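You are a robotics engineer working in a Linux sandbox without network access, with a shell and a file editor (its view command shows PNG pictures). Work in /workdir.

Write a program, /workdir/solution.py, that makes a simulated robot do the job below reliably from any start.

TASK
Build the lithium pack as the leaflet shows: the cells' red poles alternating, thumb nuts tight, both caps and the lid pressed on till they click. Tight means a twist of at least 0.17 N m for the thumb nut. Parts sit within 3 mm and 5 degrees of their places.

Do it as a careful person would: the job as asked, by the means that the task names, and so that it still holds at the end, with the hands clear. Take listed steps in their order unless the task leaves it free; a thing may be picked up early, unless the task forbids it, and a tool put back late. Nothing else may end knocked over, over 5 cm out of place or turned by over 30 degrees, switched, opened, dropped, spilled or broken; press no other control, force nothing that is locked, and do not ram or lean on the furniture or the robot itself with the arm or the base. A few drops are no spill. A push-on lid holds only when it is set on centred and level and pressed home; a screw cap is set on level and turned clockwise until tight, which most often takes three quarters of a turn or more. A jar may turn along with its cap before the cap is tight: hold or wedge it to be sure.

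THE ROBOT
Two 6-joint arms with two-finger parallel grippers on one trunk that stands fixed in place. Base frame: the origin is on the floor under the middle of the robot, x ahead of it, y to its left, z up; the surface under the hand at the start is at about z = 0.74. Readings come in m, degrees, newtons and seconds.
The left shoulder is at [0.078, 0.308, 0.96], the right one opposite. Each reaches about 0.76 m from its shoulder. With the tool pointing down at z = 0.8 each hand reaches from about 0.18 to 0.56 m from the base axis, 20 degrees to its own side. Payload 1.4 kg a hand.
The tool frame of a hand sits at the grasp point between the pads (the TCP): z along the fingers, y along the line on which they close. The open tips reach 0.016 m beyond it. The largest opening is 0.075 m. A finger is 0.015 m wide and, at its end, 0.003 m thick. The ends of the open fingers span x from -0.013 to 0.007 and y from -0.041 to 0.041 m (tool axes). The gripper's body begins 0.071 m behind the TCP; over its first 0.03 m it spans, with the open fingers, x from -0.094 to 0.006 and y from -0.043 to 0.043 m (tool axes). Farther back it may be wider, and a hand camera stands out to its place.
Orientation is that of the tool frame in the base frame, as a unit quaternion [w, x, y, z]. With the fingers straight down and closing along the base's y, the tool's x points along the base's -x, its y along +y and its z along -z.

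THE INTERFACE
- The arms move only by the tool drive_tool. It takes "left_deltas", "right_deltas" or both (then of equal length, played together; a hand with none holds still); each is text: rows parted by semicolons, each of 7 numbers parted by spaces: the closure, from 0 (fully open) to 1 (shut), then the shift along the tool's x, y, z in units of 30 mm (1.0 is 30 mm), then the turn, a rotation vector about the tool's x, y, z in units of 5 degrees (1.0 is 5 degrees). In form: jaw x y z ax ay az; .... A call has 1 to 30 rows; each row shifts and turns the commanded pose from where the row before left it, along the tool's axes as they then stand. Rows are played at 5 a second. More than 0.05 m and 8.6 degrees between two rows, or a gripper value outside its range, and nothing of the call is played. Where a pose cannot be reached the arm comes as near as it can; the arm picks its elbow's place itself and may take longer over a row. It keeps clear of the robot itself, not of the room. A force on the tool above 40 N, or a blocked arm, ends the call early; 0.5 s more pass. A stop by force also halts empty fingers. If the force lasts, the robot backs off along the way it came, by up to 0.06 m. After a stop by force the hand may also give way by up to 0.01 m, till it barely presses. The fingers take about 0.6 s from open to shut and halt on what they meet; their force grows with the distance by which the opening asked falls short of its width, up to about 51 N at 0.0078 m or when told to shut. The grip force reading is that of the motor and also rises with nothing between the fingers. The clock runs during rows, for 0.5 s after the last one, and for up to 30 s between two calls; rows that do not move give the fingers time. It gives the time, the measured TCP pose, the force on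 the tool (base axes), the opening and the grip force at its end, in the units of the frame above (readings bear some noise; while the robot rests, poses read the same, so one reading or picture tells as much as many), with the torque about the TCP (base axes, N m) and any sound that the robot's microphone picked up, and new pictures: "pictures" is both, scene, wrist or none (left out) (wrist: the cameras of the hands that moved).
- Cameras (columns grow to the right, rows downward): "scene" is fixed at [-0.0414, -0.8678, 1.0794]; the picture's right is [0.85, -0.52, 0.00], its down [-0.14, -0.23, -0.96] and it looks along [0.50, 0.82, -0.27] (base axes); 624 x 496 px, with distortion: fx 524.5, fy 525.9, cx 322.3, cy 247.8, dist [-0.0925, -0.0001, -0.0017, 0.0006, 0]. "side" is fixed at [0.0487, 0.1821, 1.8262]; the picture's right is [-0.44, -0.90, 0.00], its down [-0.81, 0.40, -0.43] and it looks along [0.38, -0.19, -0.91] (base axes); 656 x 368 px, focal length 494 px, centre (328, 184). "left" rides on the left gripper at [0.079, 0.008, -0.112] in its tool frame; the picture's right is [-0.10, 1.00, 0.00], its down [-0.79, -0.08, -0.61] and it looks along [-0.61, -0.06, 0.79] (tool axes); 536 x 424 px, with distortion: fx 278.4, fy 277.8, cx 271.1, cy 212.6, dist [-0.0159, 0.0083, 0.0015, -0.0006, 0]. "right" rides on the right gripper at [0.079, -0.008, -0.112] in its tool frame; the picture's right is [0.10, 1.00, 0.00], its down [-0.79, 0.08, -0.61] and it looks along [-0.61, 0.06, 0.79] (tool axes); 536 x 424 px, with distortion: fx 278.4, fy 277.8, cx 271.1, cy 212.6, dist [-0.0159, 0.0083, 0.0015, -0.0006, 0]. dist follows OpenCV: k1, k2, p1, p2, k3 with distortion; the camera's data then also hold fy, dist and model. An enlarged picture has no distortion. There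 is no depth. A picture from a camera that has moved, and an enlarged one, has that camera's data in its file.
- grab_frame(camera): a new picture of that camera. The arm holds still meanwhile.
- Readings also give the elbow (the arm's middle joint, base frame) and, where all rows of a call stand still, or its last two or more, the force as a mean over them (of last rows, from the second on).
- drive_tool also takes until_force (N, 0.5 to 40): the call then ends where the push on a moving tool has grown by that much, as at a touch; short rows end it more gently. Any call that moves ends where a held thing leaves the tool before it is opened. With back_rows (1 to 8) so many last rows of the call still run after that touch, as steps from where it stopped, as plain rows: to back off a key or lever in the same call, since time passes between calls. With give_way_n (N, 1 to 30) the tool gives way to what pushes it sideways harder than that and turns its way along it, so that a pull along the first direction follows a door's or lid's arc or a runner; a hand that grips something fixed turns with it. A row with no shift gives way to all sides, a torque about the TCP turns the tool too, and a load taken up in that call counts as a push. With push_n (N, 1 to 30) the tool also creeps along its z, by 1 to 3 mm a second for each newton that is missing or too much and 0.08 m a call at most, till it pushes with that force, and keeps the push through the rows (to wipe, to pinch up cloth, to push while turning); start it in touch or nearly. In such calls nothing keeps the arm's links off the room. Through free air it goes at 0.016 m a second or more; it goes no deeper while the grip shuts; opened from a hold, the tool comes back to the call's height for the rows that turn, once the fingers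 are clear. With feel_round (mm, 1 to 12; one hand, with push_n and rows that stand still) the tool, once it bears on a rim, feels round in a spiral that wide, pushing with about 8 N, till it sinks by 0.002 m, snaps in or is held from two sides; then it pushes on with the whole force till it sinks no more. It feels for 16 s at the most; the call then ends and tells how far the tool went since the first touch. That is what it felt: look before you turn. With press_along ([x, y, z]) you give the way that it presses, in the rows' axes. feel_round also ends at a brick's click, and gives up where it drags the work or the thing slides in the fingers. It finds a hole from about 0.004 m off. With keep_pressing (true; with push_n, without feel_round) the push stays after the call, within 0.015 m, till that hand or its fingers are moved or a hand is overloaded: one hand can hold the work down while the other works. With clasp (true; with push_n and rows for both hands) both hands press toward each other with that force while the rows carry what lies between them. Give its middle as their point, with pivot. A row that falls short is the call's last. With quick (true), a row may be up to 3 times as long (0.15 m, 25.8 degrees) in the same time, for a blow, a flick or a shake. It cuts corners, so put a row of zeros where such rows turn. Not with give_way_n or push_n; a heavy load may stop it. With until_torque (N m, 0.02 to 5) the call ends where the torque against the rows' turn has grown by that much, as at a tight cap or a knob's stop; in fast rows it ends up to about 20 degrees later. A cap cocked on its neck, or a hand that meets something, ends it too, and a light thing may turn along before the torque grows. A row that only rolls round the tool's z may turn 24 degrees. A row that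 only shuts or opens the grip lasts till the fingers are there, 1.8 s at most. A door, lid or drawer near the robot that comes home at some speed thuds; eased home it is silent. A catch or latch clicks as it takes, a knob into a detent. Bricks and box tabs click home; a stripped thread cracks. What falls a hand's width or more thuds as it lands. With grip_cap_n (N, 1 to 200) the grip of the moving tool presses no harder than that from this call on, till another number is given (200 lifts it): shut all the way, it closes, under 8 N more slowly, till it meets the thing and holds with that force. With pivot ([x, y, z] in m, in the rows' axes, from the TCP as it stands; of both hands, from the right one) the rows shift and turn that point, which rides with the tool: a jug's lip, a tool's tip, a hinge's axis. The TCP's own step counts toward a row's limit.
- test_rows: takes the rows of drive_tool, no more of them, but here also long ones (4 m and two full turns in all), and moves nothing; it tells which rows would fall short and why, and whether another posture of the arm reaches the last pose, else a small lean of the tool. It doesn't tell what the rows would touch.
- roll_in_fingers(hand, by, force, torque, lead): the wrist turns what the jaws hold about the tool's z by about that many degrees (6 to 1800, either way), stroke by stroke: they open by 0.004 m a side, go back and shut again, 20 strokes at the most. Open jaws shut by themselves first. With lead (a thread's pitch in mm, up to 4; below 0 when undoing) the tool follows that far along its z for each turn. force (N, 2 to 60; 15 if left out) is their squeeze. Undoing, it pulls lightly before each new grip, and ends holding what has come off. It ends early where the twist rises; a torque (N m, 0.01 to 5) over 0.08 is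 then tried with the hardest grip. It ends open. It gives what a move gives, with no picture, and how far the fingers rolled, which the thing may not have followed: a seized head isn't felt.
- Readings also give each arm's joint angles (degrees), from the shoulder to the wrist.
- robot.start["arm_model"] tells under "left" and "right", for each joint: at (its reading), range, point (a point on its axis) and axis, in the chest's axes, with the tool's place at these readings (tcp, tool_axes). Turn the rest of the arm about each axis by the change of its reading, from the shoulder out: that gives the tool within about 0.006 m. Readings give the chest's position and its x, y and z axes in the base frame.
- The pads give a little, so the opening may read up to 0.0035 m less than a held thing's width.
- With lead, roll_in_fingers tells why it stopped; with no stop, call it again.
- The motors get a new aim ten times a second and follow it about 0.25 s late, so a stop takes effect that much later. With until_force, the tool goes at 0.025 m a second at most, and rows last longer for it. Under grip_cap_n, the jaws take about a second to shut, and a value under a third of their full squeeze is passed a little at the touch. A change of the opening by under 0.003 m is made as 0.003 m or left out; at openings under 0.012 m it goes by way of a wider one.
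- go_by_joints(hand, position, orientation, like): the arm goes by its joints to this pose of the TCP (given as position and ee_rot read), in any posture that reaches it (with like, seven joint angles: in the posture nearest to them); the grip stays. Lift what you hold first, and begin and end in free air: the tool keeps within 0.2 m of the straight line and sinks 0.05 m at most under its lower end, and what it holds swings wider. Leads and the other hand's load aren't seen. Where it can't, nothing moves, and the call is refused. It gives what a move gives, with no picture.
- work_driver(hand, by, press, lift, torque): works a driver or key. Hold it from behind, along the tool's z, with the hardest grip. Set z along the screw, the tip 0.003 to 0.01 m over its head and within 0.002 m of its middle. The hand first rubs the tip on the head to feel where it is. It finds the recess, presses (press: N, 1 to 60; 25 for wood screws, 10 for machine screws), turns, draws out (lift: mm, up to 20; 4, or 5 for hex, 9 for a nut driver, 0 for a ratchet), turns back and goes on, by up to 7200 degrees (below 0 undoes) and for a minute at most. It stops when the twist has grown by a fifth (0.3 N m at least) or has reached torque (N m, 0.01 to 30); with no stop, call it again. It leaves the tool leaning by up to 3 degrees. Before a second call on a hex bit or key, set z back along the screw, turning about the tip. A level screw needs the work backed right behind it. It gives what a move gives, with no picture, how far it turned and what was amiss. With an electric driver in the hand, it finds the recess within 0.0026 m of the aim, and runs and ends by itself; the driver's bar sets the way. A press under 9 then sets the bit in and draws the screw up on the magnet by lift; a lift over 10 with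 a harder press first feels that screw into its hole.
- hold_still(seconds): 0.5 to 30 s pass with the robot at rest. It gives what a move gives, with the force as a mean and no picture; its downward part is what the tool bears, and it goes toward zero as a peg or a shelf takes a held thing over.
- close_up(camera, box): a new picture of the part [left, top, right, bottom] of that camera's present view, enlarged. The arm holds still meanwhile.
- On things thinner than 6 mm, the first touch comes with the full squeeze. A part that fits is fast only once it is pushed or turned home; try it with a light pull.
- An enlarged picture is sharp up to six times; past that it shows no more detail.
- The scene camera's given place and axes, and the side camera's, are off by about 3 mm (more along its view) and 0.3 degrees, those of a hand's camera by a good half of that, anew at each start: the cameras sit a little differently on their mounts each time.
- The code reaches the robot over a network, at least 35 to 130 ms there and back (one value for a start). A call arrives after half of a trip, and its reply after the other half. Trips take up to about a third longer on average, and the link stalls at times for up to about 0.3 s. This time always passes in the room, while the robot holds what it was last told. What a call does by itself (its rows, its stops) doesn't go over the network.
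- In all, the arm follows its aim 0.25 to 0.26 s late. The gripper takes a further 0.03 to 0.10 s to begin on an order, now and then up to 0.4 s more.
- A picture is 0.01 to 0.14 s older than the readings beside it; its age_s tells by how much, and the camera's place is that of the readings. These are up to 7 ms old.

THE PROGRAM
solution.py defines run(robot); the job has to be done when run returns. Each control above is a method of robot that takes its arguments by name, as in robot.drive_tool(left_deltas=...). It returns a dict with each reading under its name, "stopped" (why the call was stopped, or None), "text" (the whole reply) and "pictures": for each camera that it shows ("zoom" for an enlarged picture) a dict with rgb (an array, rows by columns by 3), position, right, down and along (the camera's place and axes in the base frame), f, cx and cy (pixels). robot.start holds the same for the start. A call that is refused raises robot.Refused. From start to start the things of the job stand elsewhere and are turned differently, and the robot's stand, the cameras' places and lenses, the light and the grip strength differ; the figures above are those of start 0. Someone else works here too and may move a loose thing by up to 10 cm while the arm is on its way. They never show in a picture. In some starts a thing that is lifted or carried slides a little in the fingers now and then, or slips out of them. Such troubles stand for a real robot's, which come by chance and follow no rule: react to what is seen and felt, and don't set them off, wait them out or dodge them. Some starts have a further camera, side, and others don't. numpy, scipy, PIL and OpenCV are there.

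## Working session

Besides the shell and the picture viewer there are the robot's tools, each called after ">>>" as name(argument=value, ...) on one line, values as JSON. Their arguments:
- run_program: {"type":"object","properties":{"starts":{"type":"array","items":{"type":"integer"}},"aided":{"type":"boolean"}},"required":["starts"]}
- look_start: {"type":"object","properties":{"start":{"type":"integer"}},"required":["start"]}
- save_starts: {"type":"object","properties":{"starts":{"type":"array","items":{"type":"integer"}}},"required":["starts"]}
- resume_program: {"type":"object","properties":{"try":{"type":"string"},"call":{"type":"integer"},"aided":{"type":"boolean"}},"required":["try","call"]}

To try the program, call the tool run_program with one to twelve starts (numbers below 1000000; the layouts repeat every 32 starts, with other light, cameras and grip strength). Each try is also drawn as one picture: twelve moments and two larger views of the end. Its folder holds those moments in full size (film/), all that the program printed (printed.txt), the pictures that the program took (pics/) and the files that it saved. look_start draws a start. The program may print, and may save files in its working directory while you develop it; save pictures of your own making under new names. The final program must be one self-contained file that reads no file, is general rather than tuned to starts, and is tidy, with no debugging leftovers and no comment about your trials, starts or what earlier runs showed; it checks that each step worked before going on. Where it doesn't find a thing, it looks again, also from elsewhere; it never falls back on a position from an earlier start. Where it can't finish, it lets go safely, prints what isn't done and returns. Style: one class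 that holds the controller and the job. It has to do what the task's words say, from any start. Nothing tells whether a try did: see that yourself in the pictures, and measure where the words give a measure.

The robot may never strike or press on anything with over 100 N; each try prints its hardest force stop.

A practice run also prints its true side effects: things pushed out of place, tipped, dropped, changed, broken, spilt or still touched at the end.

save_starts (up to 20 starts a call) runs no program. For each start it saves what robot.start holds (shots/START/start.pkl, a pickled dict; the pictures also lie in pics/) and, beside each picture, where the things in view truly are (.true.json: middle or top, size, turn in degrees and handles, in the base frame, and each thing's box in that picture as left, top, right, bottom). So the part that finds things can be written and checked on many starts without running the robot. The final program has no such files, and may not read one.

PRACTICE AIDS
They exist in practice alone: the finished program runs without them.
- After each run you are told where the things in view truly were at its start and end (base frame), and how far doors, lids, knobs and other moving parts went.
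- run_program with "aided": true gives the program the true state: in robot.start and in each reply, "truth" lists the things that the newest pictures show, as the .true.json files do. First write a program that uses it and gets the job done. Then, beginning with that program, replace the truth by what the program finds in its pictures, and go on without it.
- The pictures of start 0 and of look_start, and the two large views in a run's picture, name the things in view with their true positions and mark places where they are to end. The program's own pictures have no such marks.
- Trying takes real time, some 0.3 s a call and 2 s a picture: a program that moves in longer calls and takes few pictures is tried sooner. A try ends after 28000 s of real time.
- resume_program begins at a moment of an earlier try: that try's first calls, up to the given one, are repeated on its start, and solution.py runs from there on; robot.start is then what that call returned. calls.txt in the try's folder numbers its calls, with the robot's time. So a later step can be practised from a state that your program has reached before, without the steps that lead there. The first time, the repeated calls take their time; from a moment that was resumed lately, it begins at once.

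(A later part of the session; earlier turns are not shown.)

```bash
cd /workdir; cat src/80_job.py
```

```text
    # ------------------------------------------------------------ looking again

    def look_at(self, point):
        """Takes a picture of a point from a viewpoint chosen by chance among the easy ones."""
        yaws, tilts, ranges = np.array(list(product(np.arange(-90, 91, 30) * DEG, np.arange(0, 46, 15) * DEG, (0.24, 0.3, 0.36)))).T
        views = []
        for hand in self.hands:
            x, y, _ = point - hand.base
            poses = (planar(*point, np.arctan2(y, x) + yaws) @ rigid(turn=-tilts[:, None] * Y) @ DOWN
                     @ rigid(-hand.mount[:3, 3] - np.outer(ranges, (-0.3, 0, 0.95))))
            good = (leeway(self.reach(hand, poses)) > 3 * DEG) & (self.room(hand, poses, hand_balls(WIDEST)) > 0.03) & (poses[:, 2, 3] > TABLE + 0.15)
            costs = 6 * ranges + tilts + 4 * norm(poses[:, :3, 3] - hand.pose[:3, 3], axis=1) + self.dice.uniform(0, 1.5, len(poses))
            views += [Record(cost=cost, hand=hand, pose=pose) for cost, pose in zip(costs[good], poses[good])]
        if views:
            best = min(views, key=by_cost)
            self.employ(best.hand)
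            self.travel(best.hand, best.pose)
            self.set_jaws(best.hand, WIDEST)
            return self.look(best.hand)

    def search(self, wanted):
        """Looks for missing things wherever they are likeliest: near their last trace, and where no picture has shown the table."""
        spots = np.stack(np.meshgrid(np.arange(self.table[0, 0] - 0.02, 0.7, 0.02), np.arange(-0.7, 0.7, 0.02), TABLE), -1)[:, :, 0]
        odds = 0.2 + (abs(spots[..., 1] - self.table[:, 1].mean()) < np.ptp(self.table[:, 1]) / 2 + 0.05)
        for trace in [thing.trace for thing in wanted if not thing.known and thing.trace is not None]:
            odds += 100 * np.exp(-norm(spots[..., :2] - trace, axis=2) / 0.06)
        for _ in range(20):
            if all(thing.known for thing in wanted):
                return
            point = spots.reshape(-1, 3)[cv2.GaussianBlur(odds, (0, 0), 1.5).argmax()]
            view = self.look_at(point)
            odds *= np.where(norm(spots - point, axis=2) < 0.05, 0.6, 1)
            if view:
                seen = apply(inv(view.hand.camera), spots)
                shade, inside = pick(np.where(self.widen(self.hidden(view, None, False), 8), -1, view.shades), project(view.lens, seen))
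                odds *= np.where(inside & (shade >= 0) & (norm(seen, axis=2) < 0.45), 0.6 - 0.4 * LIKENESS[shade, 0], 1)
        for thing in wanted:
            thing.trace = None

    def watch(self, hand, *things):
        """Takes a picture in which some things have to show, unless they are hidden."""
        for _ in range(2):
            view = self.look(hand)
            missing = [thing for thing in things if thing.misses or not thing.known]
            if not missing:
                return view
        for thing in missing:
            if thing.parent is None or thing.misses > 5 and thing.parent not in self.hands:
                self.forget(thing)
        raise RuntimeError(f"the {missing[0].kind} is not where it should be")

    def line_up(self, hand, things, target, slack, point=np.eye(4)):
        """Nudges and looks in turn until the tool is at a pose that depends on where some things are seen."""
        for _ in range(4):
            self.settle(hand, target(), slack, point)
            self.watch(hand, *things)
            if self.near(hand, target(), 1.3 * slack, point):
                return
        if not self.near(hand, target(), slack + 3 * MM, point):
            raise RuntimeError(f"the {hand.name} hand does not line up with the {things[0].kind}")

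    # ------------------------------------------------------------ taking and putting

    def take(self, move):
        """Grips a thing, having made sure by sight that it is still there and the fingers are free."""
        hand, thing, grip = move.hand, move.thing, GRIPS[move.thing.kind]
        width, skew, planned = grip.widths[move.grasp], twist(inv(move.take) @ move.skew @ move.take), self.world(thing)
        opening = opening_for(thing.kind, width, move.skew)

        def grasp(height=0.0):
            return raised(self.world(thing) @ move.skew @ move.take, height)

        self.tried.append(grasp())
        self.employ(hand)
        self.set_jaws(hand, opening)
        self.travel(hand, self.above(hand, grasp(grip.bite + LIFT), 0.012))
        view = self.watch(hand, thing)
        if thing.kind == "cell" and not thing.parent:
            self.face(thing, [view])
        shift = twist(inv(planned) @ self.world(thing))
        if norm(shift[:3]) > 0.015 or norm(shift[3:]) > 10 * DEG or self.clearance(grasp()[None], hand_balls(opening), [thing])[0] < -MM:
            raise RuntimeError(f"things have moved round the {thing.kind}")
        self.line_up(hand, [thing], lambda: grasp(grip.bite + 0.006), 1.5 * MM)
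        try:
            self.glide(hand, grasp())
            self.line_up(hand, [thing], grasp, 1.2 * MM)
            before = hand.pose
            self.set_jaws(hand, 0)
            if abs(hand.opening + MM - width) > 0.004 + 0.005 * grip.hinged[move.grasp] + 0.03 * norm(skew[3:]):
                raise RuntimeError(f"the fingers missed the {thing.kind}")
        except RuntimeError:
            self.set_jaws(hand, max(opening, hand.opening + 0.008 * (hand.jaw == 1)))
            self.glide(hand, grasp(grip.bite + LIFT))
            if thing.parent is not self.rack:
                self.forget(thing)
            raise
        if norm(skew) > 0.01:
            self.attach(thing, hand, inv(move.take), adjoint(move.take) @ (scatter(3, 1, 3, 2, 3, 2) + np.outer(skew, skew) / 9) @ adjoint(move.take).T)
        else:
            # If the hand moved while it shut, the thing may or may not have come along.
            kept = np.array([1, 0, 1, 0, 1, thing.kind in ROUND])
            jolt = twist(inv(before) @ hand.pose) * kept
            self.hand_over(thing, hand, inv(move.take), kept, scatter(0.3, 0.2, 0.3, 0.1, 0.5, 0.3) + np.outer(jolt, jolt), move.take)
        hand.held, thing.grasp = thing, move.grasp

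    def lift(self, hand, height):
        """Takes up the held thing's weight, goes straight up and sees that it comes along."""
        hand.weight = GRIPS[hand.held.kind].weight
        self.glide(hand, self.above(hand, self.tool_at(hand, hand.wanted), height))
        self.watch(hand, hand.held)

    def release(self, hand, parent, level=None):
        """Lets the held thing's weight down and opens the fingers; it then rests upright, or as in a given pose."""
        thing = hand.held
        self.relax(hand)
        if level is None:
            level = (inv(parent.pose) if parent else np.eye(4)) @ self.world(thing)
            level = planar(*level[:2, 3], level[2, 3] if parent else TABLE, heading(level))
        self.set_jaws(hand, opening_for(thing.kind, GRIPS[thing.kind].widths[thing.grasp]))
        self.hand_over(thing, parent, level, np.array([1, 1, parent is not None, 0, 0, 1]),
                       scatter(0.6, 0.6, 0.6 * bool(parent), 0.3, 0.3, 1), rigid(turn=-twist(level)[3:]))
        hand.held = None

    def withdraw(self, hand, thing):
        """Draws the open fingers clear of a thing and sees that it stays."""
        self.glide(hand, self.above(hand, hand.pose, GRIPS[thing.kind].bite + LIFT))
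        self.watch(hand, thing)

    def set_down(self, move, anyhow):
        """Puts the held thing on a free spot of the table; with anyhow, also where it comes to rest too high."""
        hand, thing = move.hand, move.thing
        spot = move.spot @ move.put @ inv(GRIPS[thing.kind].poses[move.grasp]) @ self.turn_of(thing)
        self.travel(hand, raised(spot, 0.025) @ inv(thing.pose))
        self.look(hand)
        if any(apart(thing.kind, spot, other.kind, self.world(other)) < 0.005 for other in self.others(thing)):
            raise RuntimeError("the spot on the table is taken")
        self.settle(hand, raised(spot, 0.006) @ inv(thing.pose), 3 * MM, thing.pose)
        self.glide(hand, raised(spot, -0.004) @ inv(thing.pose), 0.005)
        if (self.world(thing) - spot)[2, 3] > 0.009 and not anyhow:
            self.tried.append(hand.pose)
            self.lift(hand, 0.03)
            raise RuntimeError("something lies on the spot on the table")
        self.release(hand, None, spot)
        self.withdraw(hand, thing)

    @staticmethod
    def turn_of(thing):
        """Which of its like-looking turns a thing has in the fingers."""
        grip = GRIPS[thing.kind]
        turn = heading(grip.poses[thing.grasp] @ thing.pose)
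        return planar(0, 0, 0, turn if thing.kind in ROUND else np.round(turn / np.pi) * np.pi)

    def offset(self, seat, part):
        """A part's pose as seen from its seat."""
        return inv(self.case.pose @ self.goal(seat)) @ self.world(part)

    def insert(self, move, seat):
        """Lines the held part up over its seat and lowers it in.

        A landing on the rim tells how deep the part sits in the fingers and how the arm drifts.  After that, or if the part
        sticks on its way down, it tries round about."""
        hand, part, grip = move.hand, move.thing, GRIPS[seat.kind]
        turn, aside, drift = move.put @ inv(grip.poses[move.grasp]), np.zeros(3), np.zeros(3)

        def tool(height):
            return self.case.pose @ self.goal(seat) @ rigid(aside + height * Z) @ turn @ self.turn_of(part) @ inv(part.pose)

        self.tried.append(tool(0))
        self.travel(hand, self.above(hand, tool(grip.rise), 0.01))
        self.watch(hand, self.case)
        self.clicked = False
        for aim in ROUND_ABOUT:
            aside = aim - drift
            self.line_up(hand, [self.case, part], lambda: tool(grip.entry + HOVER), 0.6 * MM, part.pose)
            hover = self.tool_at(hand, hand.wanted)
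            self.glide(hand, tool(max(grip.entry - 0.015, -0.004)), 0.005)
            landing = self.offset(seat, part)[:3, 3]
            inside = landing[2] < grip.entry - 0.0035
            if not inside and not self.clicked:
                self.touch(part, landing[2] - grip.entry + 0.5 * MM)
                self.glide(hand, raised(hover, 0.002))
            if inside or self.clicked:
                seat.part = part
                self.glide(hand, tool(-0.003))
                if self.clicked or self.offset(seat, part)[2, 3] < 0.01:
                    return
                seat.part = None
                self.glide(hand, raised(hover, 0.002))
            drift += 0.6 * np.clip(landing - aim, -3 * MM, 3 * MM) * [1, 1, 0]
            self.watch(hand, part)
        self.lift(hand, grip.rise - grip.entry)
        raise RuntimeError(f"the {part.kind} does not go in")

    def fasten(self, hand, seat):
        """Makes the part in a seat fast, lets go and checks how it sits."""
        part = seat.part
        if seat.kind == "nut":
            self.tighten(hand, seat)
        else:
            self.press_home(hand, seat)
            self.release(hand, self.case)
        self.withdraw(hand, part)
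        self.inspect(seat)

    def inspect(self, seat):
        """A seat is done if its part is fast and in place; a part that is beside it or on its rim counts as loose again."""
        offset = self.offset(seat, seat.part)
        aside, up, tilt = norm(offset[:2, 3]), offset[2, 3], np.arccos(min(offset[2, 2], 1))
        seat.done = seat.fast and aside < 4 * MM and up < 3 * MM and tilt < 5 * DEG
        if aside > 6 * MM or up > GRIPS[seat.kind].entry - 2 * MM:
            seat.part, seat.fast = None, False

    def press_home(self, hand, seat):
        """Presses a part down: a loose fit lightly, a push fit ever harder until it clicks."""
        if seat.kind not in CLICKING:
            self.bear(hand, -3.0)
            seat.fast = True
        for force in (8, 14, 20, 24, 28):
            if not seat.fast:
                try:
                    self.bear(hand, -force)
                finally:
                    seat.fast = self.clicked

    def swing(self, hand, nut, tool, sense, widest, **options):
        """Turns the tool round a nut, clockwise for sense 1, as far as the arm can follow."""
        axis = rigid(self.world(nut)[:3, 3])
        tools = axis @ planar(0, 0, 0, -sense * np.arange(0, widest, 4) * DEG) @ inv(axis) @ tool
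        path = self.reach(hand, tools)
        free = (leeway(path) > min(5 * DEG, leeway(path[0]) - DEG)) & (self.clearance(tools, hand_balls(hand.opening), [nut]) > -MM)
        return self.follow(hand, path[:2 + np.r_[free[2:], False].argmin()], **options)

    def tighten(self, hand, seat):
        """Screws a nut down stroke by stroke, until two strokes in a row end at the twist that makes it tight."""
        nut, stops = seat.part, 0

        def grasp():
            return planar(*self.world(nut)[:3, 3], heading(self.tool_at(hand, hand.wanted) @ inv(ON_NUT))) @ ON_NUT

        for _ in range(16):
            stopped = self.swing(hand, nut, self.tool_at(hand, hand.wanted), 1, 250, until_torque=TIGHT)["stopped"]
            stops = stops + 1 if "torque" in str(stopped) else 0
            if hand.held:
                self.release(hand, self.case)
                self.hand_over(nut, self.case, self.goal(seat), np.array([0, 0, 1, 0, 0, 1]), scatter(1, 1, 0, 0.3, 0.3, 0))
            else:
                self.set_jaws(hand, opening_for("nut", GRIPS["nut"].widths[0]))
            self.loosen(nut, scatter(0, 0, 0.7, 0, 0, 0))
            if stops == 2:
                seat.fast = True
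                return
            self.swing(hand, nut, grasp(), -1, 60 if stops else 250)
            self.line_up(hand, [nut], grasp, 1.5 * MM)
            self.set_jaws(hand, 0)

    # ------------------------------------------------------------ the job

    def carry(self, move):
        if not move.hand.held:
            grip, in_case = GRIPS[move.thing.kind], move.thing.parent is self.case
            self.take(move)
            self.lift(move.hand, max(grip.bite + LIFT, in_case * grip.rise))

    def shift(self, move, anyhow=False):
        if np.isinf(move.cost):
            raise RuntimeError("there is no free spot in reach")
        if GRIPS[move.thing.kind].hinged[move.grasp]:
            return self.stand_up(move)
        self.carry(move)
        self.set_down(move, anyhow)

    def stand_up(self, move):
        """Hinges a flat cell up by its studs, lets go and looks how it stands."""
        hand, cell = move.hand, move.thing
        self.take(move)
        self.forget(cell)
        hand.held, cell.trace = None, move.spot[:2, 3]
        try:
            self.follow(hand, self.reach(hand, move.tools @ inv(move.tools[0]) @ hand.pose), 0.01, grip_cap_n=move.squeeze)
        finally:
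            self.drive(hand, np.zeros((1, 6)), grip_cap_n=FIRM)
        self.relax(hand)
        self.set_jaws(hand, WIDEST)
        self.glide(hand, self.above(hand, hand.pose, 0.03))
        self.look(hand)
        self.search([cell])

    def shove(self, move):
        """Pushes or drags a thing with the shut fingertips and looks where it has come to lie."""
        hand, thing = move.hand, move.thing
        self.employ(hand)
        self.set_jaws(hand, 0)
        self.travel(hand, raised(self.world(thing) @ move.tools[0], 0.04))
        self.watch(hand, thing)
        tools = self.world(thing) @ move.tools
        self.glide(hand, tools[0])
        self.settle(hand, tools[0], 2 * MM)
        self.forget(thing)
        thing.trace = move.spot[:2, 3]
        try:
            self.bear(hand, -move.press)
            self.follow(hand, self.reach(hand, tools), 0.008)
        finally:
            hand.weight = 0.0
        back = tools[-1 if move.press else -2]
        self.glide(hand, back)
        self.glide(hand, self.above(hand, back, 0.04))
        self.search([thing])

    def dislodge(self, seat):
        """Where no part for a seat can be taken, looks for them afresh and, if that does not help, shoves one."""
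        for part in self.loose(seat.kind):
            self.forget(part)
        self.search(self.of_kind(seat.kind))
        if self.plan(seat) is None:
            moves = [self.plan_shove(part) for part in self.loose(seat.kind) if not part.parent]
            moves += [self.plan_roll(lid) for lid in self.of_kind("tipped lid")]
            if np.isfinite(list(map(by_cost, moves))).any():
                self.shove(min(moves, key=by_cost))

    def slide_case(self, move):
        hand = move.hand
        self.take(move)
        tools = move.spot @ inv(move.spot[0]) @ hand.pose
        self.follow(hand, self.reach(hand, tools), 0.012)
        self.settle(hand, tools[-1], 4 * MM, self.case.pose, 6 * DEG)
        self.release(hand, None)
        self.loosen(self.case, scatter(3, 3, 0, 0, 0, 2))
        self.withdraw(hand, self.case)

    def bring_case(self):
        """One step towards having the case where the hands reach all its seats; True once it is there."""
        move = self.plan_case()
        if move is None:
            return True
        if not move.blockers:
            return self.slide_case(move)
        for thing in move.blockers:
            self.shift(self.relay(thing, keep_off=[("case", pose, 0.04) for pose in move.spot]))

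    def make_room(self):
        """One step towards clearing away the small parts that the cells would hem in; True once there are none."""
        pack = [Record(kind="pack", parent=None, pose=self.case.pose)]
        for part in self.loose():
            if part.kind in SMALL and np.min(self.takes(part, self.loose(), pack)[0]) > np.min(self.takes(part, self.loose())[0]) + RELAY:
                move = self.relay(part)
                if np.isfinite(move.cost):
                    return self.shift(move)
        return True

    def fill(self, seat):
        """One step towards filling a seat; True once it is filled."""
        if seat.part:
            self.inspect(seat)
        move = None if seat.done else self.plan(seat)
        if seat.done:
            return True
        if move is None:
            if self.bring_case():
                self.dislodge(seat)
        elif seat.part:
            self.take(move)
            self.fasten(move.hand, seat)
        elif move.spot is None:
            self.carry(move)
            self.insert(move, seat)
            self.fasten(move.hand, seat)
        else:
            self.shift(move)
        return seat.done

    def empty(self, hand):
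        """Lets go of what a hand holds: where it stands if it stands, else on a free spot of the table."""
        thing = hand.held
        self.drive(hand, np.zeros((2, 6)))
        if hand.opening < GRIPS[thing.kind].widths[thing.grasp] - 0.005:
            hand.held, hand.weight = None, 0.0
            self.forget(thing)
        elif thing is self.case or any(seat.part is thing for seat in self.seats):
            self.release(hand, None if thing is self.case else self.case)
            self.withdraw(hand, thing)
        else:
            self.shift(self.relay(thing), anyhow=True)
            self.forget(thing)

    def recover(self):
        """Frees the hands after a mishap, and looks for what is lost."""
        for hand in self.hands:
            if hand.held:
                self.empty(hand)
            elif hand.jaw == 1:
                self.set_jaws(hand, hand.opening + 0.01)
        self.search([thing for thing in self.things if not thing.known and thing.trace is not None])

    def persist(self, step, *arguments):
        """Repeats a step until it reports success, with a recovery after each mishap."""
        trouble = None
        for _ in range(40):
            try:
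                if trouble:
                    self.recover()
                trouble = None
                if step(*arguments):
                    return
            except RuntimeError as error:
                trouble = error
        raise RuntimeError(trouble or "a part is missing or out of reach")

    def clear_hands(self):
        for hand in self.hands:
            if hand.held:
                self.empty(hand)
            self.park(hand)
        return True

    def build(self):
        try:
            self.survey()
            self.search(self.things)
            if not self.case.known:
                raise RuntimeError("the case is not to be found")
            self.persist(self.bring_case)
            self.persist(self.make_room)
            for seat in self.seats:
                self.persist(self.fill, seat)
        except (RuntimeError, self.robot.Refused) as error:
            print(f"Stopped, as {error}. Not done:", ", ".join(seat.name for seat in self.seats if not seat.done))
        try:
            self.persist(self.clear_hands)
        except (RuntimeError, self.robot.Refused) as error:
            print(f"The hands are not clear, as {error}.")
```

```bash
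cd /workdir; cat src/70_motion.py src/75_plan.py
```

```text
    # ------------------------------------------------------------ moving

    @staticmethod
    def viewpoint(hand, x, y, z, yaw, tilt):
        return planar(x, y * hand.side, z, yaw * DEG * hand.side) @ rigid(turn=-tilt * DEG * Y) @ DOWN

    def reach(self, hand, poses):
        """The joint readings at which the tool truly has these poses."""
        joints = joints_for(hand.base, inv(self.stand(hand)) @ poses)
        return joints - self.bend(hand, joints - hand.errors[OFFSETS])

    def tool_at(self, hand, joints):
        return self.stand(hand) @ chain(hand.base, joints + self.bend(hand, joints))[..., 6, :, :]

    def note(self, hand, reply):
        hand.opening = reply[hand.name + "_opening"]
        self.clicked |= any(sound in str(reply.get("heard")) for sound in ("snap", "click"))
        self.joints_now(hand, joints_for(hand.base, self.reading(reply, hand.name)))
        return reply

    def drive(self, hand, steps, **options):
        """Plays small motions of the commanded pose as rows.  A stop, or a row that falls short, sets the command adrift."""
        units = np.repeat([30 * MM, 5 * DEG], 3)
        for first in range(0, len(steps), 30):
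            rows = ";".join(" ".join(f"{v:.5f}" for v in [hand.jaw, *(step / units)]) for step in steps[first:first + 30])
            reply = self.note(hand, self.robot.drive_tool(**{hand.name + "_deltas": rows}, **options))
            hand.adrift |= bool(reply["stopped"]) or "out of reach" in reply["text"]
            if reply["stopped"]:
                hand.wanted = hand.joints
                if "until_torque" in options:
                    break
                raise RuntimeError(reply["stopped"])
            for step in steps[first:first + 30]:
                hand.aim = hand.aim @ motion(step)
        return reply

    def aims(self, hand, joints):
        """What to command for these joint angles, given what load and friction hold the soft joints back."""
        return np.clip(joints + hand.trim - self.loads(hand, joints)[1] / STIFFNESS, *FARTHEST_AIMS)

    def anchor(self, hand):
        """Commands the wanted pose outright, so that the rows go on from a known one."""
        hand.trim, hand.adrift = np.zeros(6), False
        hand.aim = chain(hand.base, self.aims(hand, hand.wanted))[6]
        turn = Rotation.from_matrix(hand.aim[:3, :3]).as_quat()
        try:
            self.note(hand, self.robot.go_by_joints(hand=hand.name, position=hand.aim[:3, 3].tolist(),
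                                                    orientation=np.roll(turn, 1).tolist(), like=list(hand.posture)))
        except self.robot.Refused:
            hand.aim = chain(hand.base, hand.joints)[6]

    def follow(self, hand, path, pace=0.04, **options):
        """Moves through joint angles at so many metres a row."""
        if hand.adrift:
            self.anchor(hand)
        path = np.atleast_2d(path)
        pace = np.broadcast_to(pace, len(path))
        fine = self.between(np.c_[np.vstack([joints_for(hand.base, hand.aim), self.aims(hand, path)]), np.r_[pace[0], pace]], 2 * DEG)
        poses = chain(hand.base, fine)[:, 6]
        turns = Rotation.from_matrix((inv(poses[:-1]) @ poses[1:])[:, :3, :3]).magnitude()
        rows = np.r_[0, np.cumsum(np.maximum(norm(np.diff(poses[:, :3, 3], axis=0), axis=1) / fine[1:, 6], turns / (8.2 * DEG)) + 1e-9)]
        share = np.linspace(0, 1, int(1.25 * rows[-1]) + 2)[1:]
        share -= 0.24 * np.sin(2 * np.pi * share) / (2 * np.pi)
        poses = chain(hand.base, np.stack([np.interp(share * rows[-1], rows, column) for column in fine.T], 1))[:, 6]
        hand.wanted = path[-1]
        return self.drive(hand, [twist(step) for step in inv(np.r_[[hand.aim], poses[:-1]]) @ poses], **options)

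    @staticmethod
    def between(corners, gap):
        """A line through joint angles, filled in."""
        return np.vstack([corners[:1]] + [np.linspace(a, b, int(abs(b - a).max() / gap) + 2)[1:] for a, b in zip(corners, corners[1:])])

    def clearance(self, tools, balls, skip=(), extra=()):
        """The least gap round balls that ride on the tool, at each of its poses."""
        points = apply(tools, balls[:, :3])
        gaps = points[..., 2] - TABLE + 3 * MM
        low, high = points.min((0, 1)) - 0.06, points.max((0, 1)) + 0.06
        for thing in self.others() + [self.body, *extra]:
            for dx, dy, z0, z1, x, y in BOXES[thing.kind] * (thing not in skip and thing.parent not in self.hands):
                pose, half = self.world(thing) @ rigid(np.array([x, y, (z0 + z1) / 2]) * MM), np.array([dx, dy, z1 - z0]) * MM / 2
                extent = abs(pose[:3, :3]) @ half
                if (pose[:3, 3] + extent > low).all() and (pose[:3, 3] - extent < high).all():
                    out = abs((points - pose[:3, 3]) @ pose[:3, :3]) - half
                    gaps = np.minimum(gaps, norm(np.maximum(out, 0), axis=-1) + np.minimum(out.max(-1), 0))
        return (gaps - balls[:, 3]).min(-1)

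    def room(self, hand, tools, balls, skip=(), extra=()):
        """Like clearance, with the wrist's motors as well."""
        wrists = chain(hand.base, joints_for(hand.base, tools))[:, 3]
        return np.minimum(self.clearance(tools, balls, skip, extra), self.clearance(wrists, WRIST, (self.body, *skip), extra))

    def route(self, hand, goal):
        """A clear way to the goal's joint angles, straight or over or round things, with the room along it."""
        ends, dice = np.array([hand.wanted, goal]), np.random.default_rng(0)
        balls, tools = hand_balls(hand.opening), self.tool_at(hand, ends)
        if hand.held:
            balls = np.vstack([balls, np.pad(apply(hand.held.pose, box_points(BOXES[hand.held.kind])), ((0, 0), (0, 1)))])
        room = self.room(hand, tools, balls)
        inward = (hand.base - tools[:, :3, 3]) * [1, 1, 0]
        inward /= norm(inward, axis=1)[:, None]
        detours = [up * Z + back * inward for up, back in sorted(product((0, 0.02, 0.04, 0.07, 0.1, 0.14, 0.19), (0, 0.05, 0.1)), key=sum)]
        detours += [dice.normal(0.06 * Z, 0.05, (2, 3)) for _ in range(40)]
        ways = []
        for detour in detours:
            vias = np.clip(self.reach(hand, rigid(detour) @ tools), *(LIMITS + [[3 * DEG], [-3 * DEG]]))
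            path = self.between([ends[0], *vias, ends[1]], 1.5 * DEG)
            poses = self.tool_at(hand, path)
            away, gaps = norm(poses[:, None, :3, 3] - tools[:, :3, 3], axis=2), self.room(hand, poses, balls)
            aside = norm(poses[:, None, :2, 3] - tools[:, :2, 3], axis=2)
            if (gaps > min(0.008, room.min() - 0.006)).all():
                ways.append(Record(path=path, gaps=gaps, cost=(np.minimum(0.028, (room - 0.003 + 0.1 * away + 0.3 * aside).min(1)) - gaps).max()))
                if ways[-1].cost < 0:
                    break
        if not ways:
            raise RuntimeError(f"no clear way for the {hand.name} hand")
        return min(ways, key=by_cost)

    def travel(self, hand, pose):
        """Goes through free air, slowly where things are near, and checks that the arm got there."""
        way = self.route(hand, np.clip(self.reach(hand, pose), *(LIMITS + [[DEG], [-DEG]])))
        hand.trim = np.zeros(6)
        self.follow(hand, way.path, np.clip(0.6 * way.gaps, 0.014, 0.03 if hand.held else 0.045))
        drift = twist(inv(chain(hand.base, hand.wanted)[6]) @ chain(hand.base, hand.joints)[6])
        hand.adrift |= norm(drift[:3]) > 0.008 or norm(drift[3:]) > 3 * DEG
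        if norm(drift[:3]) > 0.03:
            hand.wanted = hand.joints
            raise RuntimeError(f"the {hand.name} arm fell short")

    def above(self, hand, pose, height):
        """A pose raised by a height, or as far as the arm reaches."""
        poses = rigid(np.linspace(0, height, 12)[:, None] * Z) @ pose
        return poses[np.r_[leeway(self.reach(hand, poses[1:])) > 2 * DEG, False].argmin()]

    def glide(self, hand, pose, pace=0.012):
        """Goes straight to a pose."""
        start = self.tool_at(hand, hand.wanted)
        shares = np.linspace(0, 1, int(norm((pose - start)[:3, 3]) / 0.008) + 2)[1:]
        path = self.reach(hand, blend(start, pose, shares))
        if leeway(path[-1]) < -7 * DEG:
            raise RuntimeError(f"the {hand.name} arm does not reach")
        return self.follow(hand, path, pace)

    @staticmethod
    def near(hand, pose, slack, point):
        """Whether a frame on the tool lies within slack of where it would with the tool at a pose."""
        shift, turn = (hand.pose @ point - pose @ point)[:3, 3], twist(inv(pose) @ hand.pose)[3:]
        return norm(shift[:2]) < slack and abs(shift[2]) < slack + 1.5 * MM and norm(turn) < 0.6 * DEG + slack / 0.15

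    def settle(self, hand, pose, slack, point=np.eye(4), strain=3 * DEG):
        """Nudges the tool towards a pose until it is near.  The strain is bounded in each of the arm's principal motions."""
        screws = adjoint(inv(hand.pose)) @ hand.jacobian[:, hand.columns][:, OFFSETS]
        motions = svd(np.repeat([1, 0.15], 3)[:, None] * screws)[2]
        for _ in range(5):
            if self.near(hand, pose, slack, point):
                return
            hand.trim = np.clip(motions @ (hand.trim + 0.7 * (hand.wanted - hand.joints)), -strain, strain) @ motions
            self.glide(hand, pose)

    def bear(self, hand, weight):
        """Stays in place while the hand takes up a weight, or presses down with a negative one."""
        hand.weight = weight
        return self.follow(hand, hand.wanted, 0.01)

    def relax(self, hand):
        """Takes the strain out of the arm where it is."""
        hand.wanted, hand.trim = hand.joints, np.zeros(6)
        self.bear(hand, 0.0)

    def set_jaws(self, hand, opening):
        hand.jaw = float(np.clip(1 - opening / WIDEST, 0, 1))
        return self.drive(hand, np.zeros((1, 6)))

    def park(self, hand):
        pose = self.viewpoint(hand, *PARKED)
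        if norm(hand.pose[:3, 3] - pose[:3, 3]) > 0.03:
            self.travel(hand, pose)

    def employ(self, hand):
        """Gets the other hand out of this one's way."""
        self.park(self.hands[hand is self.hands[0]])

    # ------------------------------------------------------------ planning

    def ease(self, hand, kind, poses, seated=False):
        """The cost of each turn and grasp on a kind at each pose; infinite where the arm cannot lift it there."""
        grip, screwing = GRIPS[kind], kind == "nut" and seated
        tools, balls = poses[..., None, None, :, :] @ grip.turns[:, None] @ grip.poses, hand_balls(opening_for(kind, grip.widths.max()))
        tilts, costs = np.arccos(np.clip(-tools[..., 2, 2], -1, 1)) / DEG, np.full(tools.shape[:-2], np.inf)
        fair = (tilts < (5 if screwing else 62)) & (grip.hinged == (lies_flat(poses) & (kind == "cell"))[..., None, None])
        fair[fair] = (tools[fair][:, 2] @ np.c_[balls[:, :3], np.ones(len(balls))].T - balls[:, 3]).min(1) > TABLE
        if fair.any():
            tools = tools[fair]
            outward = (tools[:, :3, 3] - hand.base) * [1, 1, 0]
            tools = rigid(outward * (4 + grip.weight / 2) * MM / norm(outward, axis=1)[:, None]) @ tools
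            poses = [tools, raised(tools, grip.rise if seated else grip.bite + LIFT)]
            joints = self.reach(hand, np.array(poses + [tools @ planar(0, 0, 0, turn * DEG) for turn in (-45, 45) * screwing]))
            spare, stretch = leeway(joints).min(0), np.maximum(0, -joints[..., 2].min(0) / (15 * DEG) - 2.4)
            effort = (tilts[fair] / 20)**4 + 3 * stretch**2 if seated else (tilts[fair] / 30)**2 + stretch**2
            costs[fair] = np.where(spare > 2 * DEG, effort + 2 * np.maximum(0, 1 - spare / (12 * DEG)), np.inf)
        return costs + grip.costs

    def options(self, hand, thing, pose, seated=False, skew=np.eye(4), skip=(), extra=()):
        """Like ease, for one pose, and with what stands round it.  A grasp that was tried there before costs more, or is given up."""
        grip, costs = GRIPS[thing.kind], self.ease(hand, thing.kind, pose @ skew, seated)
        costs[:, grip.hanging & (seated or twist(skew).any())] = np.inf
        for width in set(grip.widths):
            turn, grasp = np.nonzero(np.isfinite(costs) & (grip.widths == width))
            if len(turn):
                tools = pose @ skew @ grip.turns[turn] @ grip.poses[grasp]
                gaps = self.room(hand, tools, hand_balls(opening_for(thing.kind, width, skew)), (thing, *skip), extra)
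                sight = self.clearance(tools, SIGHT, (thing, *skip), extra)
                tries = sum(abs((tools - tool) * [1, 1, 1, 25]).max((1, 2)) < 0.3 for tool in self.tried)
                costs[turn, grasp] += np.where(gaps > 0 if seated else (gaps > 2 * MM) & (tries < 3),
                                               3 * np.maximum(0, 1 - gaps / 0.008) + 8 * (sight < 0) + 2 * tries, np.inf)
        return costs

    def takes(self, thing, skip=(), extra=()):
        """Each hand's costs of taking a thing, with the least skew that brings it into reach."""
        grip = GRIPS[thing.kind]
        if thing.parent in self.hands:
            return [np.where((hand is thing.parent) & (np.arange(len(grip.poses)) == thing.grasp), 0, np.inf)[None] for hand in self.hands], np.eye(4)
        found = []
        for skew in grip.skews if thing.parent is None and thing.pose[2, 2] > 0.9 else grip.skews[:1]:
            costs = [self.options(hand, thing, self.world(thing), thing.parent is self.case, skew, skip, extra) for hand in self.hands]
            found.append((np.min(costs) + 20 * norm(twist(skew)[3:] * [2, 2, 1]), costs, skew))
            if np.isfinite(found[0][0]):
                break
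        return min(found, key=lambda option: option[0])[1:]

    def goal(self, seat):
        """A seat's pose in the case; small parts go where the cells' studs really are."""
        if seat.kind not in SMALL:
            return seat.pose
        studs = np.vstack([apply(other.part.pose, STUDS) for other in self.seats if other.kind == "cell"])
        holes = apply(seat.pose, np.outer((-0.025, 0.025) if seat.kind == "bar" else (0,), X))
        studs = studs[norm(holes[:, None] - studs, axis=2).argmin(1)]
        x, y, _ = studs[-1] - studs[0]
        return planar(*studs.mean(0)[:2], seat.pose[2, 3], np.arctan2(y, x))

    @staticmethod
    def transfer(hand, thing, takes, puts, spot=None, skew=np.eye(4)):
        """The cheapest way of carrying a thing in one grasp, from the costs of taking and of putting it."""
        grip, costs = GRIPS[thing.kind], takes.min(0) + puts.min(0)
        grasp = costs.argmin()
        take, put = (grip.turns[end[:, grasp].argmin()] @ grip.poses[grasp] for end in (takes, puts))
        return Record(cost=costs[grasp], hand=hand, thing=thing, spot=spot, skew=skew, grasp=grasp, take=take, put=put)

    def overhang(self, kind, poses):
        """How far a kind sticks out of the usable table top."""
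        middle, edges = footprint(kind, poses)
        return (abs(middle - self.table.mean(0)) + abs(edges).sum(-1) - np.ptp(self.table, axis=0) / 2).max(-1)

    def free_spots(self, thing, keep_off):
        """Poses for a thing on the bare table; for one that is not upright, in all its rests."""
        grip, dice = GRIPS[thing.kind], self.dice
        rests = grip.rests[:1 if self.world(thing)[2, 2] > 0.9 else None]
        spots = planar(*dice.uniform(*self.table, (20000, 2)).T, TABLE, dice.uniform(-np.pi, np.pi, 20000)) @ dice.choice(rests, 20000)
        spots = spots[self.overhang(thing.kind, spots) < 0]
        for kind, pose, margin in [*keep_off, *((t.kind, self.world(t), 0.065 if t is self.case else 0.022) for t in self.others(thing))]:
            spots = spots[apart(thing.kind, spots, kind, pose) > margin]
        return spots[:30000 * len(rests) // len(grip.turns) // len(grip.poses)]

    def uprising(self, cell):
        """A move that hinges a flat cell up on its bottom edge, which may slide along.

        The tool turns with it as far as it can; if not all the way, the studs have to turn in a light grip."""
        grip, start, angles = GRIPS["cell"], cell.pose, np.linspace(0, 86, 12) * DEG
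        along, moves = start[:3, 2] * [1, 1, 0], []
        edge, turns = rigid(start[:3, 3] - 0.018 * Z), np.outer(angles, np.cross(along, Z))
        for hand, slide in product(self.hands, (0, 0.02, 0.04, 0.06, 0.09, 0.13)):
            poses = rigid(np.outer(np.minimum(angles / 0.8, 1), slide * along)) @ edge @ rigid(turn=turns) @ inv(edge) @ start
            if any(apart("cell", poses[-1], other.kind, self.world(other)) < 0.003 for other in self.others(cell)):
                continue
            studs, costs = apply(poses, 0.11 * Z[None])[:, 0], self.options(hand, cell, start)[0]
            for grasp, share in product(np.flatnonzero(np.isfinite(costs)), (1, 0.85, 0.7, 0.55)):
                tools = rigid(studs, share * turns) @ rigid(-studs[0]) @ start @ grip.poses[grasp]
                if leeway(self.reach(hand, tools)).min() > 0 and self.room(hand, tools, hand_balls(WIDEST), [cell]).min() > 0:
                    moves.append(Record(cost=costs[grasp] + RELAY + 20 * (1 - share + abs(slide - 0.02)), hand=hand, thing=cell, spot=poses[-1],
                                        skew=np.eye(4), grasp=grasp, take=grip.poses[grasp], tools=tools, squeeze=FIRM if share == 1 else LIGHT))
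        return min(moves, key=by_cost, default=Record(cost=np.inf))

    def relay(self, thing, onward=None, keep_off=()):
        """A transfer to a free spot from which the thing can be taken on, at the onward costs by hand and grasp.

        A thing that is toppled or far off may need further relays."""
        if thing.kind == "cell" and lies_flat(self.world(thing)):
            return self.uprising(thing)
        grip, start, spots = GRIPS[thing.kind], self.world(thing), self.free_spots(thing, keep_off)
        onward = [costs.min(0) for costs in onward] if onward else [np.where(grip.poses[:, 2, 2] < -0.8, 0, np.inf)] * 2
        takes, skew = self.takes(thing)
        if np.isinf(takes).all() or not len(spots):
            return Record(cost=np.inf)

        def cheapest(theres, ends):
            return np.min([(there + end).min(-1) for there, end in zip(theres, ends)], 0)

        easy = [self.ease(hand, thing.kind, spots).min(1) for hand in self.hands]
        for _ in range(2):
            further = 2 * RELAY + cheapest(easy, onward)[:, None]
            onward = [np.minimum(end, (there + further).min(0)) for there, end in zip(easy, onward)]
        detour, moves = RELAY + 8 * norm(spots[:, :3, 3] - start[:3, 3], axis=1), []
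        costs = cheapest(easy, [take.min(0) for take in takes]) + cheapest(easy, onward) + detour
        for k in costs.argsort()[:min(12, np.isfinite(costs).sum())]:
            there = [self.options(hand, thing, spots[k]) for hand in self.hands]
            moves.append(min((self.transfer(hand, thing, *ends, spots[k], skew) for hand, *ends in zip(self.hands, takes, there)), key=by_cost))
            moves[-1].cost += cheapest([costs.min(0) for costs in there], onward) + detour[k]
        return min(moves, key=by_cost, default=Record(cost=np.inf))

    def strokes(self, thing, count):
        """Random strokes of the shut fingertips that push a thing's side, or press on a flat one and drag it.

        The thing swings away from the line of the stroke."""
        start, dice, (low, high) = self.world(thing), self.dice, BOUNDS[thing.kind]
        middle, edges = apply(start, (low + high)[None] / 2)[0], (start[:3, :3] * (high - low) / 2).T
        *sides, up = edges[abs(start[2, :3]).argsort()]
        out, along = np.moveaxis(dice.choice(np.multiply.outer((1, -1), [sides, sides[::-1]]).reshape(4, 2, 3), count), 1, 0)
        inset, aside, slant, length, yaw, tilt = dice.uniform((0, -0.8, -0.7, 0.03, -np.pi, -0.65), (1, 0.8, 0.7, 0.13, np.pi, 0.85), (count, 6)).T[..., None]
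        drag = (inset < 0.5) & (2 * norm(up) < norm(sides, axis=1).min())
        x, y, z = (middle + out * np.where(drag, 2.8 * inset - 0.7, 1) + aside * along + abs(up[2]) * np.where(drag, Z, -Z)).T[..., None]
        lines = planar(x, y, np.maximum(z, TABLE) + 0.006 * ~drag, np.arctan2(-out[:, 1:2], -out[:, :1]) + slant)
        ahead, abeam = (inv(lines) @ np.r_[middle, 1]).T[:2, 0, :, None]
        ways, lever, bearing = length * np.linspace(0, 1, 7), np.hypot(ahead, abeam), np.arctan2(abeam, ahead)
        swings = 2 * np.arctan(np.tan(bearing / 2) * np.exp(ways * lever / (lever**2 + 0.3 * np.square(sides).sum()))) - bearing
        tips = planar(ways * (1 + 0.02 / length) - 0.014 * ~drag, 0, 0, yaw + 0 * ways)
        return Record(poses=lines @ planar(ways, 0, 0, swings) @ inv(lines) @ start, drag=drag[:, 0],
                      tools=lines @ tips @ rigid(turn=-tilt[..., None] * Y) @ DOWN @ rigid(-0.016 * Z),
                      doubt=(3 * drag + 4 * slant**2 * ~drag + swings[:, -1:]**2)[:, 0])

    def plan_shove(self, thing):
        """The stroke that best brings a thing out into the open."""
        strokes, balls, moves = self.strokes(thing, 15000), hand_balls(0), []
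        poses, ways = strokes.poses, np.concatenate([raised(strokes.tools[:, :1], 0.04), strokes.tools], 1)
        gaps = np.array([apart(thing.kind, poses, other.kind, self.world(other)) for other in self.others(thing)])
        overhang = self.overhang(thing.kind, poses)
        fair = (gaps >= np.minimum(0.01, gaps[..., :1] - MM)).all((0, 2)) & (overhang[:, -1] < np.maximum(0, overhang[:, 0] - 0.015))
        tops = apply(poses[:, -1], BOUNDS[thing.kind][1:] * Z)[:, 0]
        costs = 40 * abs(tops[:, 0] - 0.42) - 30 * np.minimum(gaps[..., -1], 0.09).min(0) + strokes.doubt + self.dice.uniform(0, 2, len(poses))
        for hand in self.hands:
            good = np.flatnonzero(fair)[costs[fair].argsort()]
            good = good[leeway(self.reach(hand, ways[good])).min(1) > 3 * DEG] if len(good) else good
            clear = (k for k in good if self.room(hand, raised(ways[k, :2], 0.004 * strokes.drag[k]), balls).min() > 2 * MM
                     and self.room(hand, ways[k], balls, [thing]).min() > 2 * MM)
            for k in islice(clear, 20):
                ends = [min(12, *(self.options(either, thing, pose).min() for either in self.hands)) for pose in poses[k, [4, 6]]]
                moves.append(Record(cost=costs[k] + np.mean(ends), hand=hand, thing=thing, spot=poses[k, -1], press=DRAG * strokes.drag[k],
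                                    tools=inv(self.world(thing)) @ strokes.tools[k]))
        return min(moves, key=by_cost, default=Record(cost=np.inf))

    def plan_roll(self, lid):
        """A stroke of the shut fingertips on a tipped lid's upper wall, which rolls it back onto its rim."""
        spot, balls, moves = lid.pose @ planar(0, -0.0535), hand_balls(0), []
        if spot[0, 3] < self.table[0, 0] + 0.02 or any(apart("lid", spot, t.kind, t.pose) < -0.02 for t in self.others(lid) if not t.parent):
            return Record(cost=np.inf)
        poses = lid.pose @ rigid(turn=np.outer(np.r_[0, 0:57:7, 56, 56] * DEG, X))
        pressed = np.outer(np.r_[-8, 14:23, -55, -65] * MM, Z)
        for hand, along, yaw, tilt in product(self.hands, (0, -0.05, 0.05), np.arange(12) * 30 * DEG, (0, 0.35, 0.7)):
            tips = poses @ rigid((along, 0.022, 0.107) - pressed)
            tools = rigid(tips[:, :3, 3], yaw * Z) @ rigid(turn=-tilt * Y) @ DOWN @ rigid(-0.016 * Z)
            beside = lid.pose @ rigid(np.maximum(pressed, 0)) @ inv(poses) @ tools
            if (leeway(self.reach(hand, tools)).min() > 5 * DEG and self.room(hand, tools, balls, [lid]).min() > 5 * MM
                    and self.clearance(beside, balls[balls[:, 2] < -0.02]).min() > 0):
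                moves.append(Record(cost=3 * tilt + 20 * abs(along) + self.dice.uniform(), hand=hand, thing=lid, spot=spot, press=0,
                                    tools=inv(lid.pose) @ tools))
        return min(moves, key=by_cost, default=Record(cost=np.inf))

    def loose(self, kind=None):
        return [t for t in self.others() if t.kind in GRIPS and t is not self.case and kind in (None, t.kind)
                and not any(seat.part is t and seat.done for seat in self.seats)]

    def hinders(self, other, part):
        """Whether there would be more grasps on a part without another thing."""
        return np.isfinite(self.takes(part, [other])[0]).any(1).sum() > np.isfinite(self.takes(part)[0]).any(1).sum()

    def make_way(self, other, part):
        """A transfer that takes another thing well away from a part and from the arm's way to it."""
        start = self.world(part)
        inward = min(((hand.base - start[:3, 3]) * [1, 1, 0] for hand in self.hands), key=norm)
        for margin in np.multiply((1, 0.7, 0.45), 0.055 + BOUNDS[other.kind][1, 2]):
            move = self.relay(other, keep_off=[(part.kind, rigid(share * inward) @ start, margin) for share in (0, 0.15, 0.3)])
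            if np.isfinite(move.cost):
                break
        return move

    def plan(self, seat):
        """The next transfer towards filling a seat: straight to it, by way of the table, or of a thing that is in the way.

        A part that lies on the pack goes first."""
        astray = [part for part in self.loose(seat.kind) if apart(part.kind, self.world(part), "case", self.case.pose) < -5 * MM]
        parts = [seat.part] if seat.part else astray or self.loose(seat.kind)
        if not parts:
            return None
        puts = [self.options(hand, parts[0], self.case.pose @ self.goal(seat), True) for hand in self.hands]
        moves = [self.transfer(hand, part, self.options(hand, part, self.world(part), part.parent is self.case), put)
                 for part in parts for hand, put in zip(self.hands, puts)]
        if seat.part:
            return min((move for move in moves if np.isfinite(move.cost)), key=by_cost, default=None)
        if min(map(by_cost, moves)) > RELAY + 2:
            moves += [self.relay(part, puts) for part in parts]
        for part, other in product(parts, self.loose()):
            if np.isinf(min(map(by_cost, moves))) and other.parent is None and other is not part and self.hinders(other, part):
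                moves.append(self.make_way(other, part))
        best = min(moves, key=by_cost)
        return best if np.isfinite(best.cost) else None

    def convenience(self, poses, margin):
        """What it costs to build the pack with the case at each of these poses, or by a margin farther off."""
        total, radii, left = 0, np.arange(0.15, 0.72, 0.0075), self.hands[0]
        for kind in dict.fromkeys(seat.kind for seat in self.seats if not seat.done):
            seats, yaws = [seat for seat in self.seats if seat.kind == kind], np.arange(0, 360 / len(GRIPS[kind].turns), 7.5) * DEG
            grid = planar(left.base[0] + radii[:, None], left.base[1], TABLE + seats[0].pose[2, 3], yaws + 0 * radii[:, None])
            table = np.minimum([self.ease(left, kind, row, True).min((1, 2)) for row in grid], 100)
            far = [np.mean([np.isinf(self.ease(hand, kind, self.world(part))).all() for part in self.loose(kind)] or [0]) for hand in self.hands]
            for seat in seats:
                goals, costs = poses @ seat.pose, []
                for hand, share in zip(self.hands, far):
                    x, y = (goals[:, :2, 3] - hand.base[:2]).T
                    rows = np.minimum(np.searchsorted(radii, np.hypot(x, y) + margin), len(radii) - 1)
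                    columns = (heading(goals) - np.arctan2(y, x)) // (7.5 * DEG) + [[0], [1]]
                    costs.append(table[rows, columns.astype(int) % len(yaws)].max(0) + RELAY * share)
                total += np.min(costs, 0) * (not seat.done)
        return total

    def plan_case(self):
        """A slide of the case to where the hands reach all its seats, with what stands in its way; None if it may stay."""
        start, shares = self.case.pose, np.linspace(0, 1, 9)
        steps = np.array(list(product(np.arange(-14, 5) * 0.015, np.arange(-20, 21) * 0.015, np.arange(-12, 13) * 7.5 * DEG)))
        poses = planar(*(start[:2, 3] + steps[:, :2]).T, start[2, 3], heading(start) + steps[:, 2])
        fitting = (self.overhang("case", poses) < 0) & steps.any(1)
        steps, poses = steps[fitting], poses[fitting]
        stay, *costs = self.convenience(np.r_[[start], poses], np.r_[0.002, np.full(len(poses), 0.010)])
        costs = np.array(costs) + 2 * RELAY + 60 * norm(steps[:, :2], axis=1) + 6 * abs(steps[:, 2])
        ways = np.array([start[0, 3], start[1, 3], heading(start)]) + steps[:, None] * shares[:, None]
        ways = planar(ways[..., 0], ways[..., 1], start[2, 3], ways[..., 2])
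        standing = [thing for thing in self.others(self.case) if thing.parent is None]
        gaps = np.array([apart("case", ways, thing.kind, thing.pose) for thing in standing])
        blocking = (gaps[..., 1:] < np.minimum(0.015, gaps[..., :1] - MM)).any(2) | (gaps[..., -1] < np.minimum(0.025, gaps[..., 0] - MM))
        costs += np.array([{"rack": 1000, "lid": 2 * RELAY}.get(thing.kind, RELAY) for thing in standing]) @ blocking
        takes = [self.options(hand, self.case, start) for hand in self.hands]
        for k in costs.argsort()[:min(200, (costs < stay).sum())]:
            along = [take + self.ease(hand, "case", ways[k]).max(0) for hand, take in zip(self.hands, takes)]
            move = min((self.transfer(hand, self.case, both, both, ways[k]) for hand, both in zip(self.hands, along)), key=by_cost)
            if np.isfinite(move.cost):
                move.blockers = [thing for thing, blocks in zip(standing, blocking[:, k]) if blocks]
                return move
        return None
```

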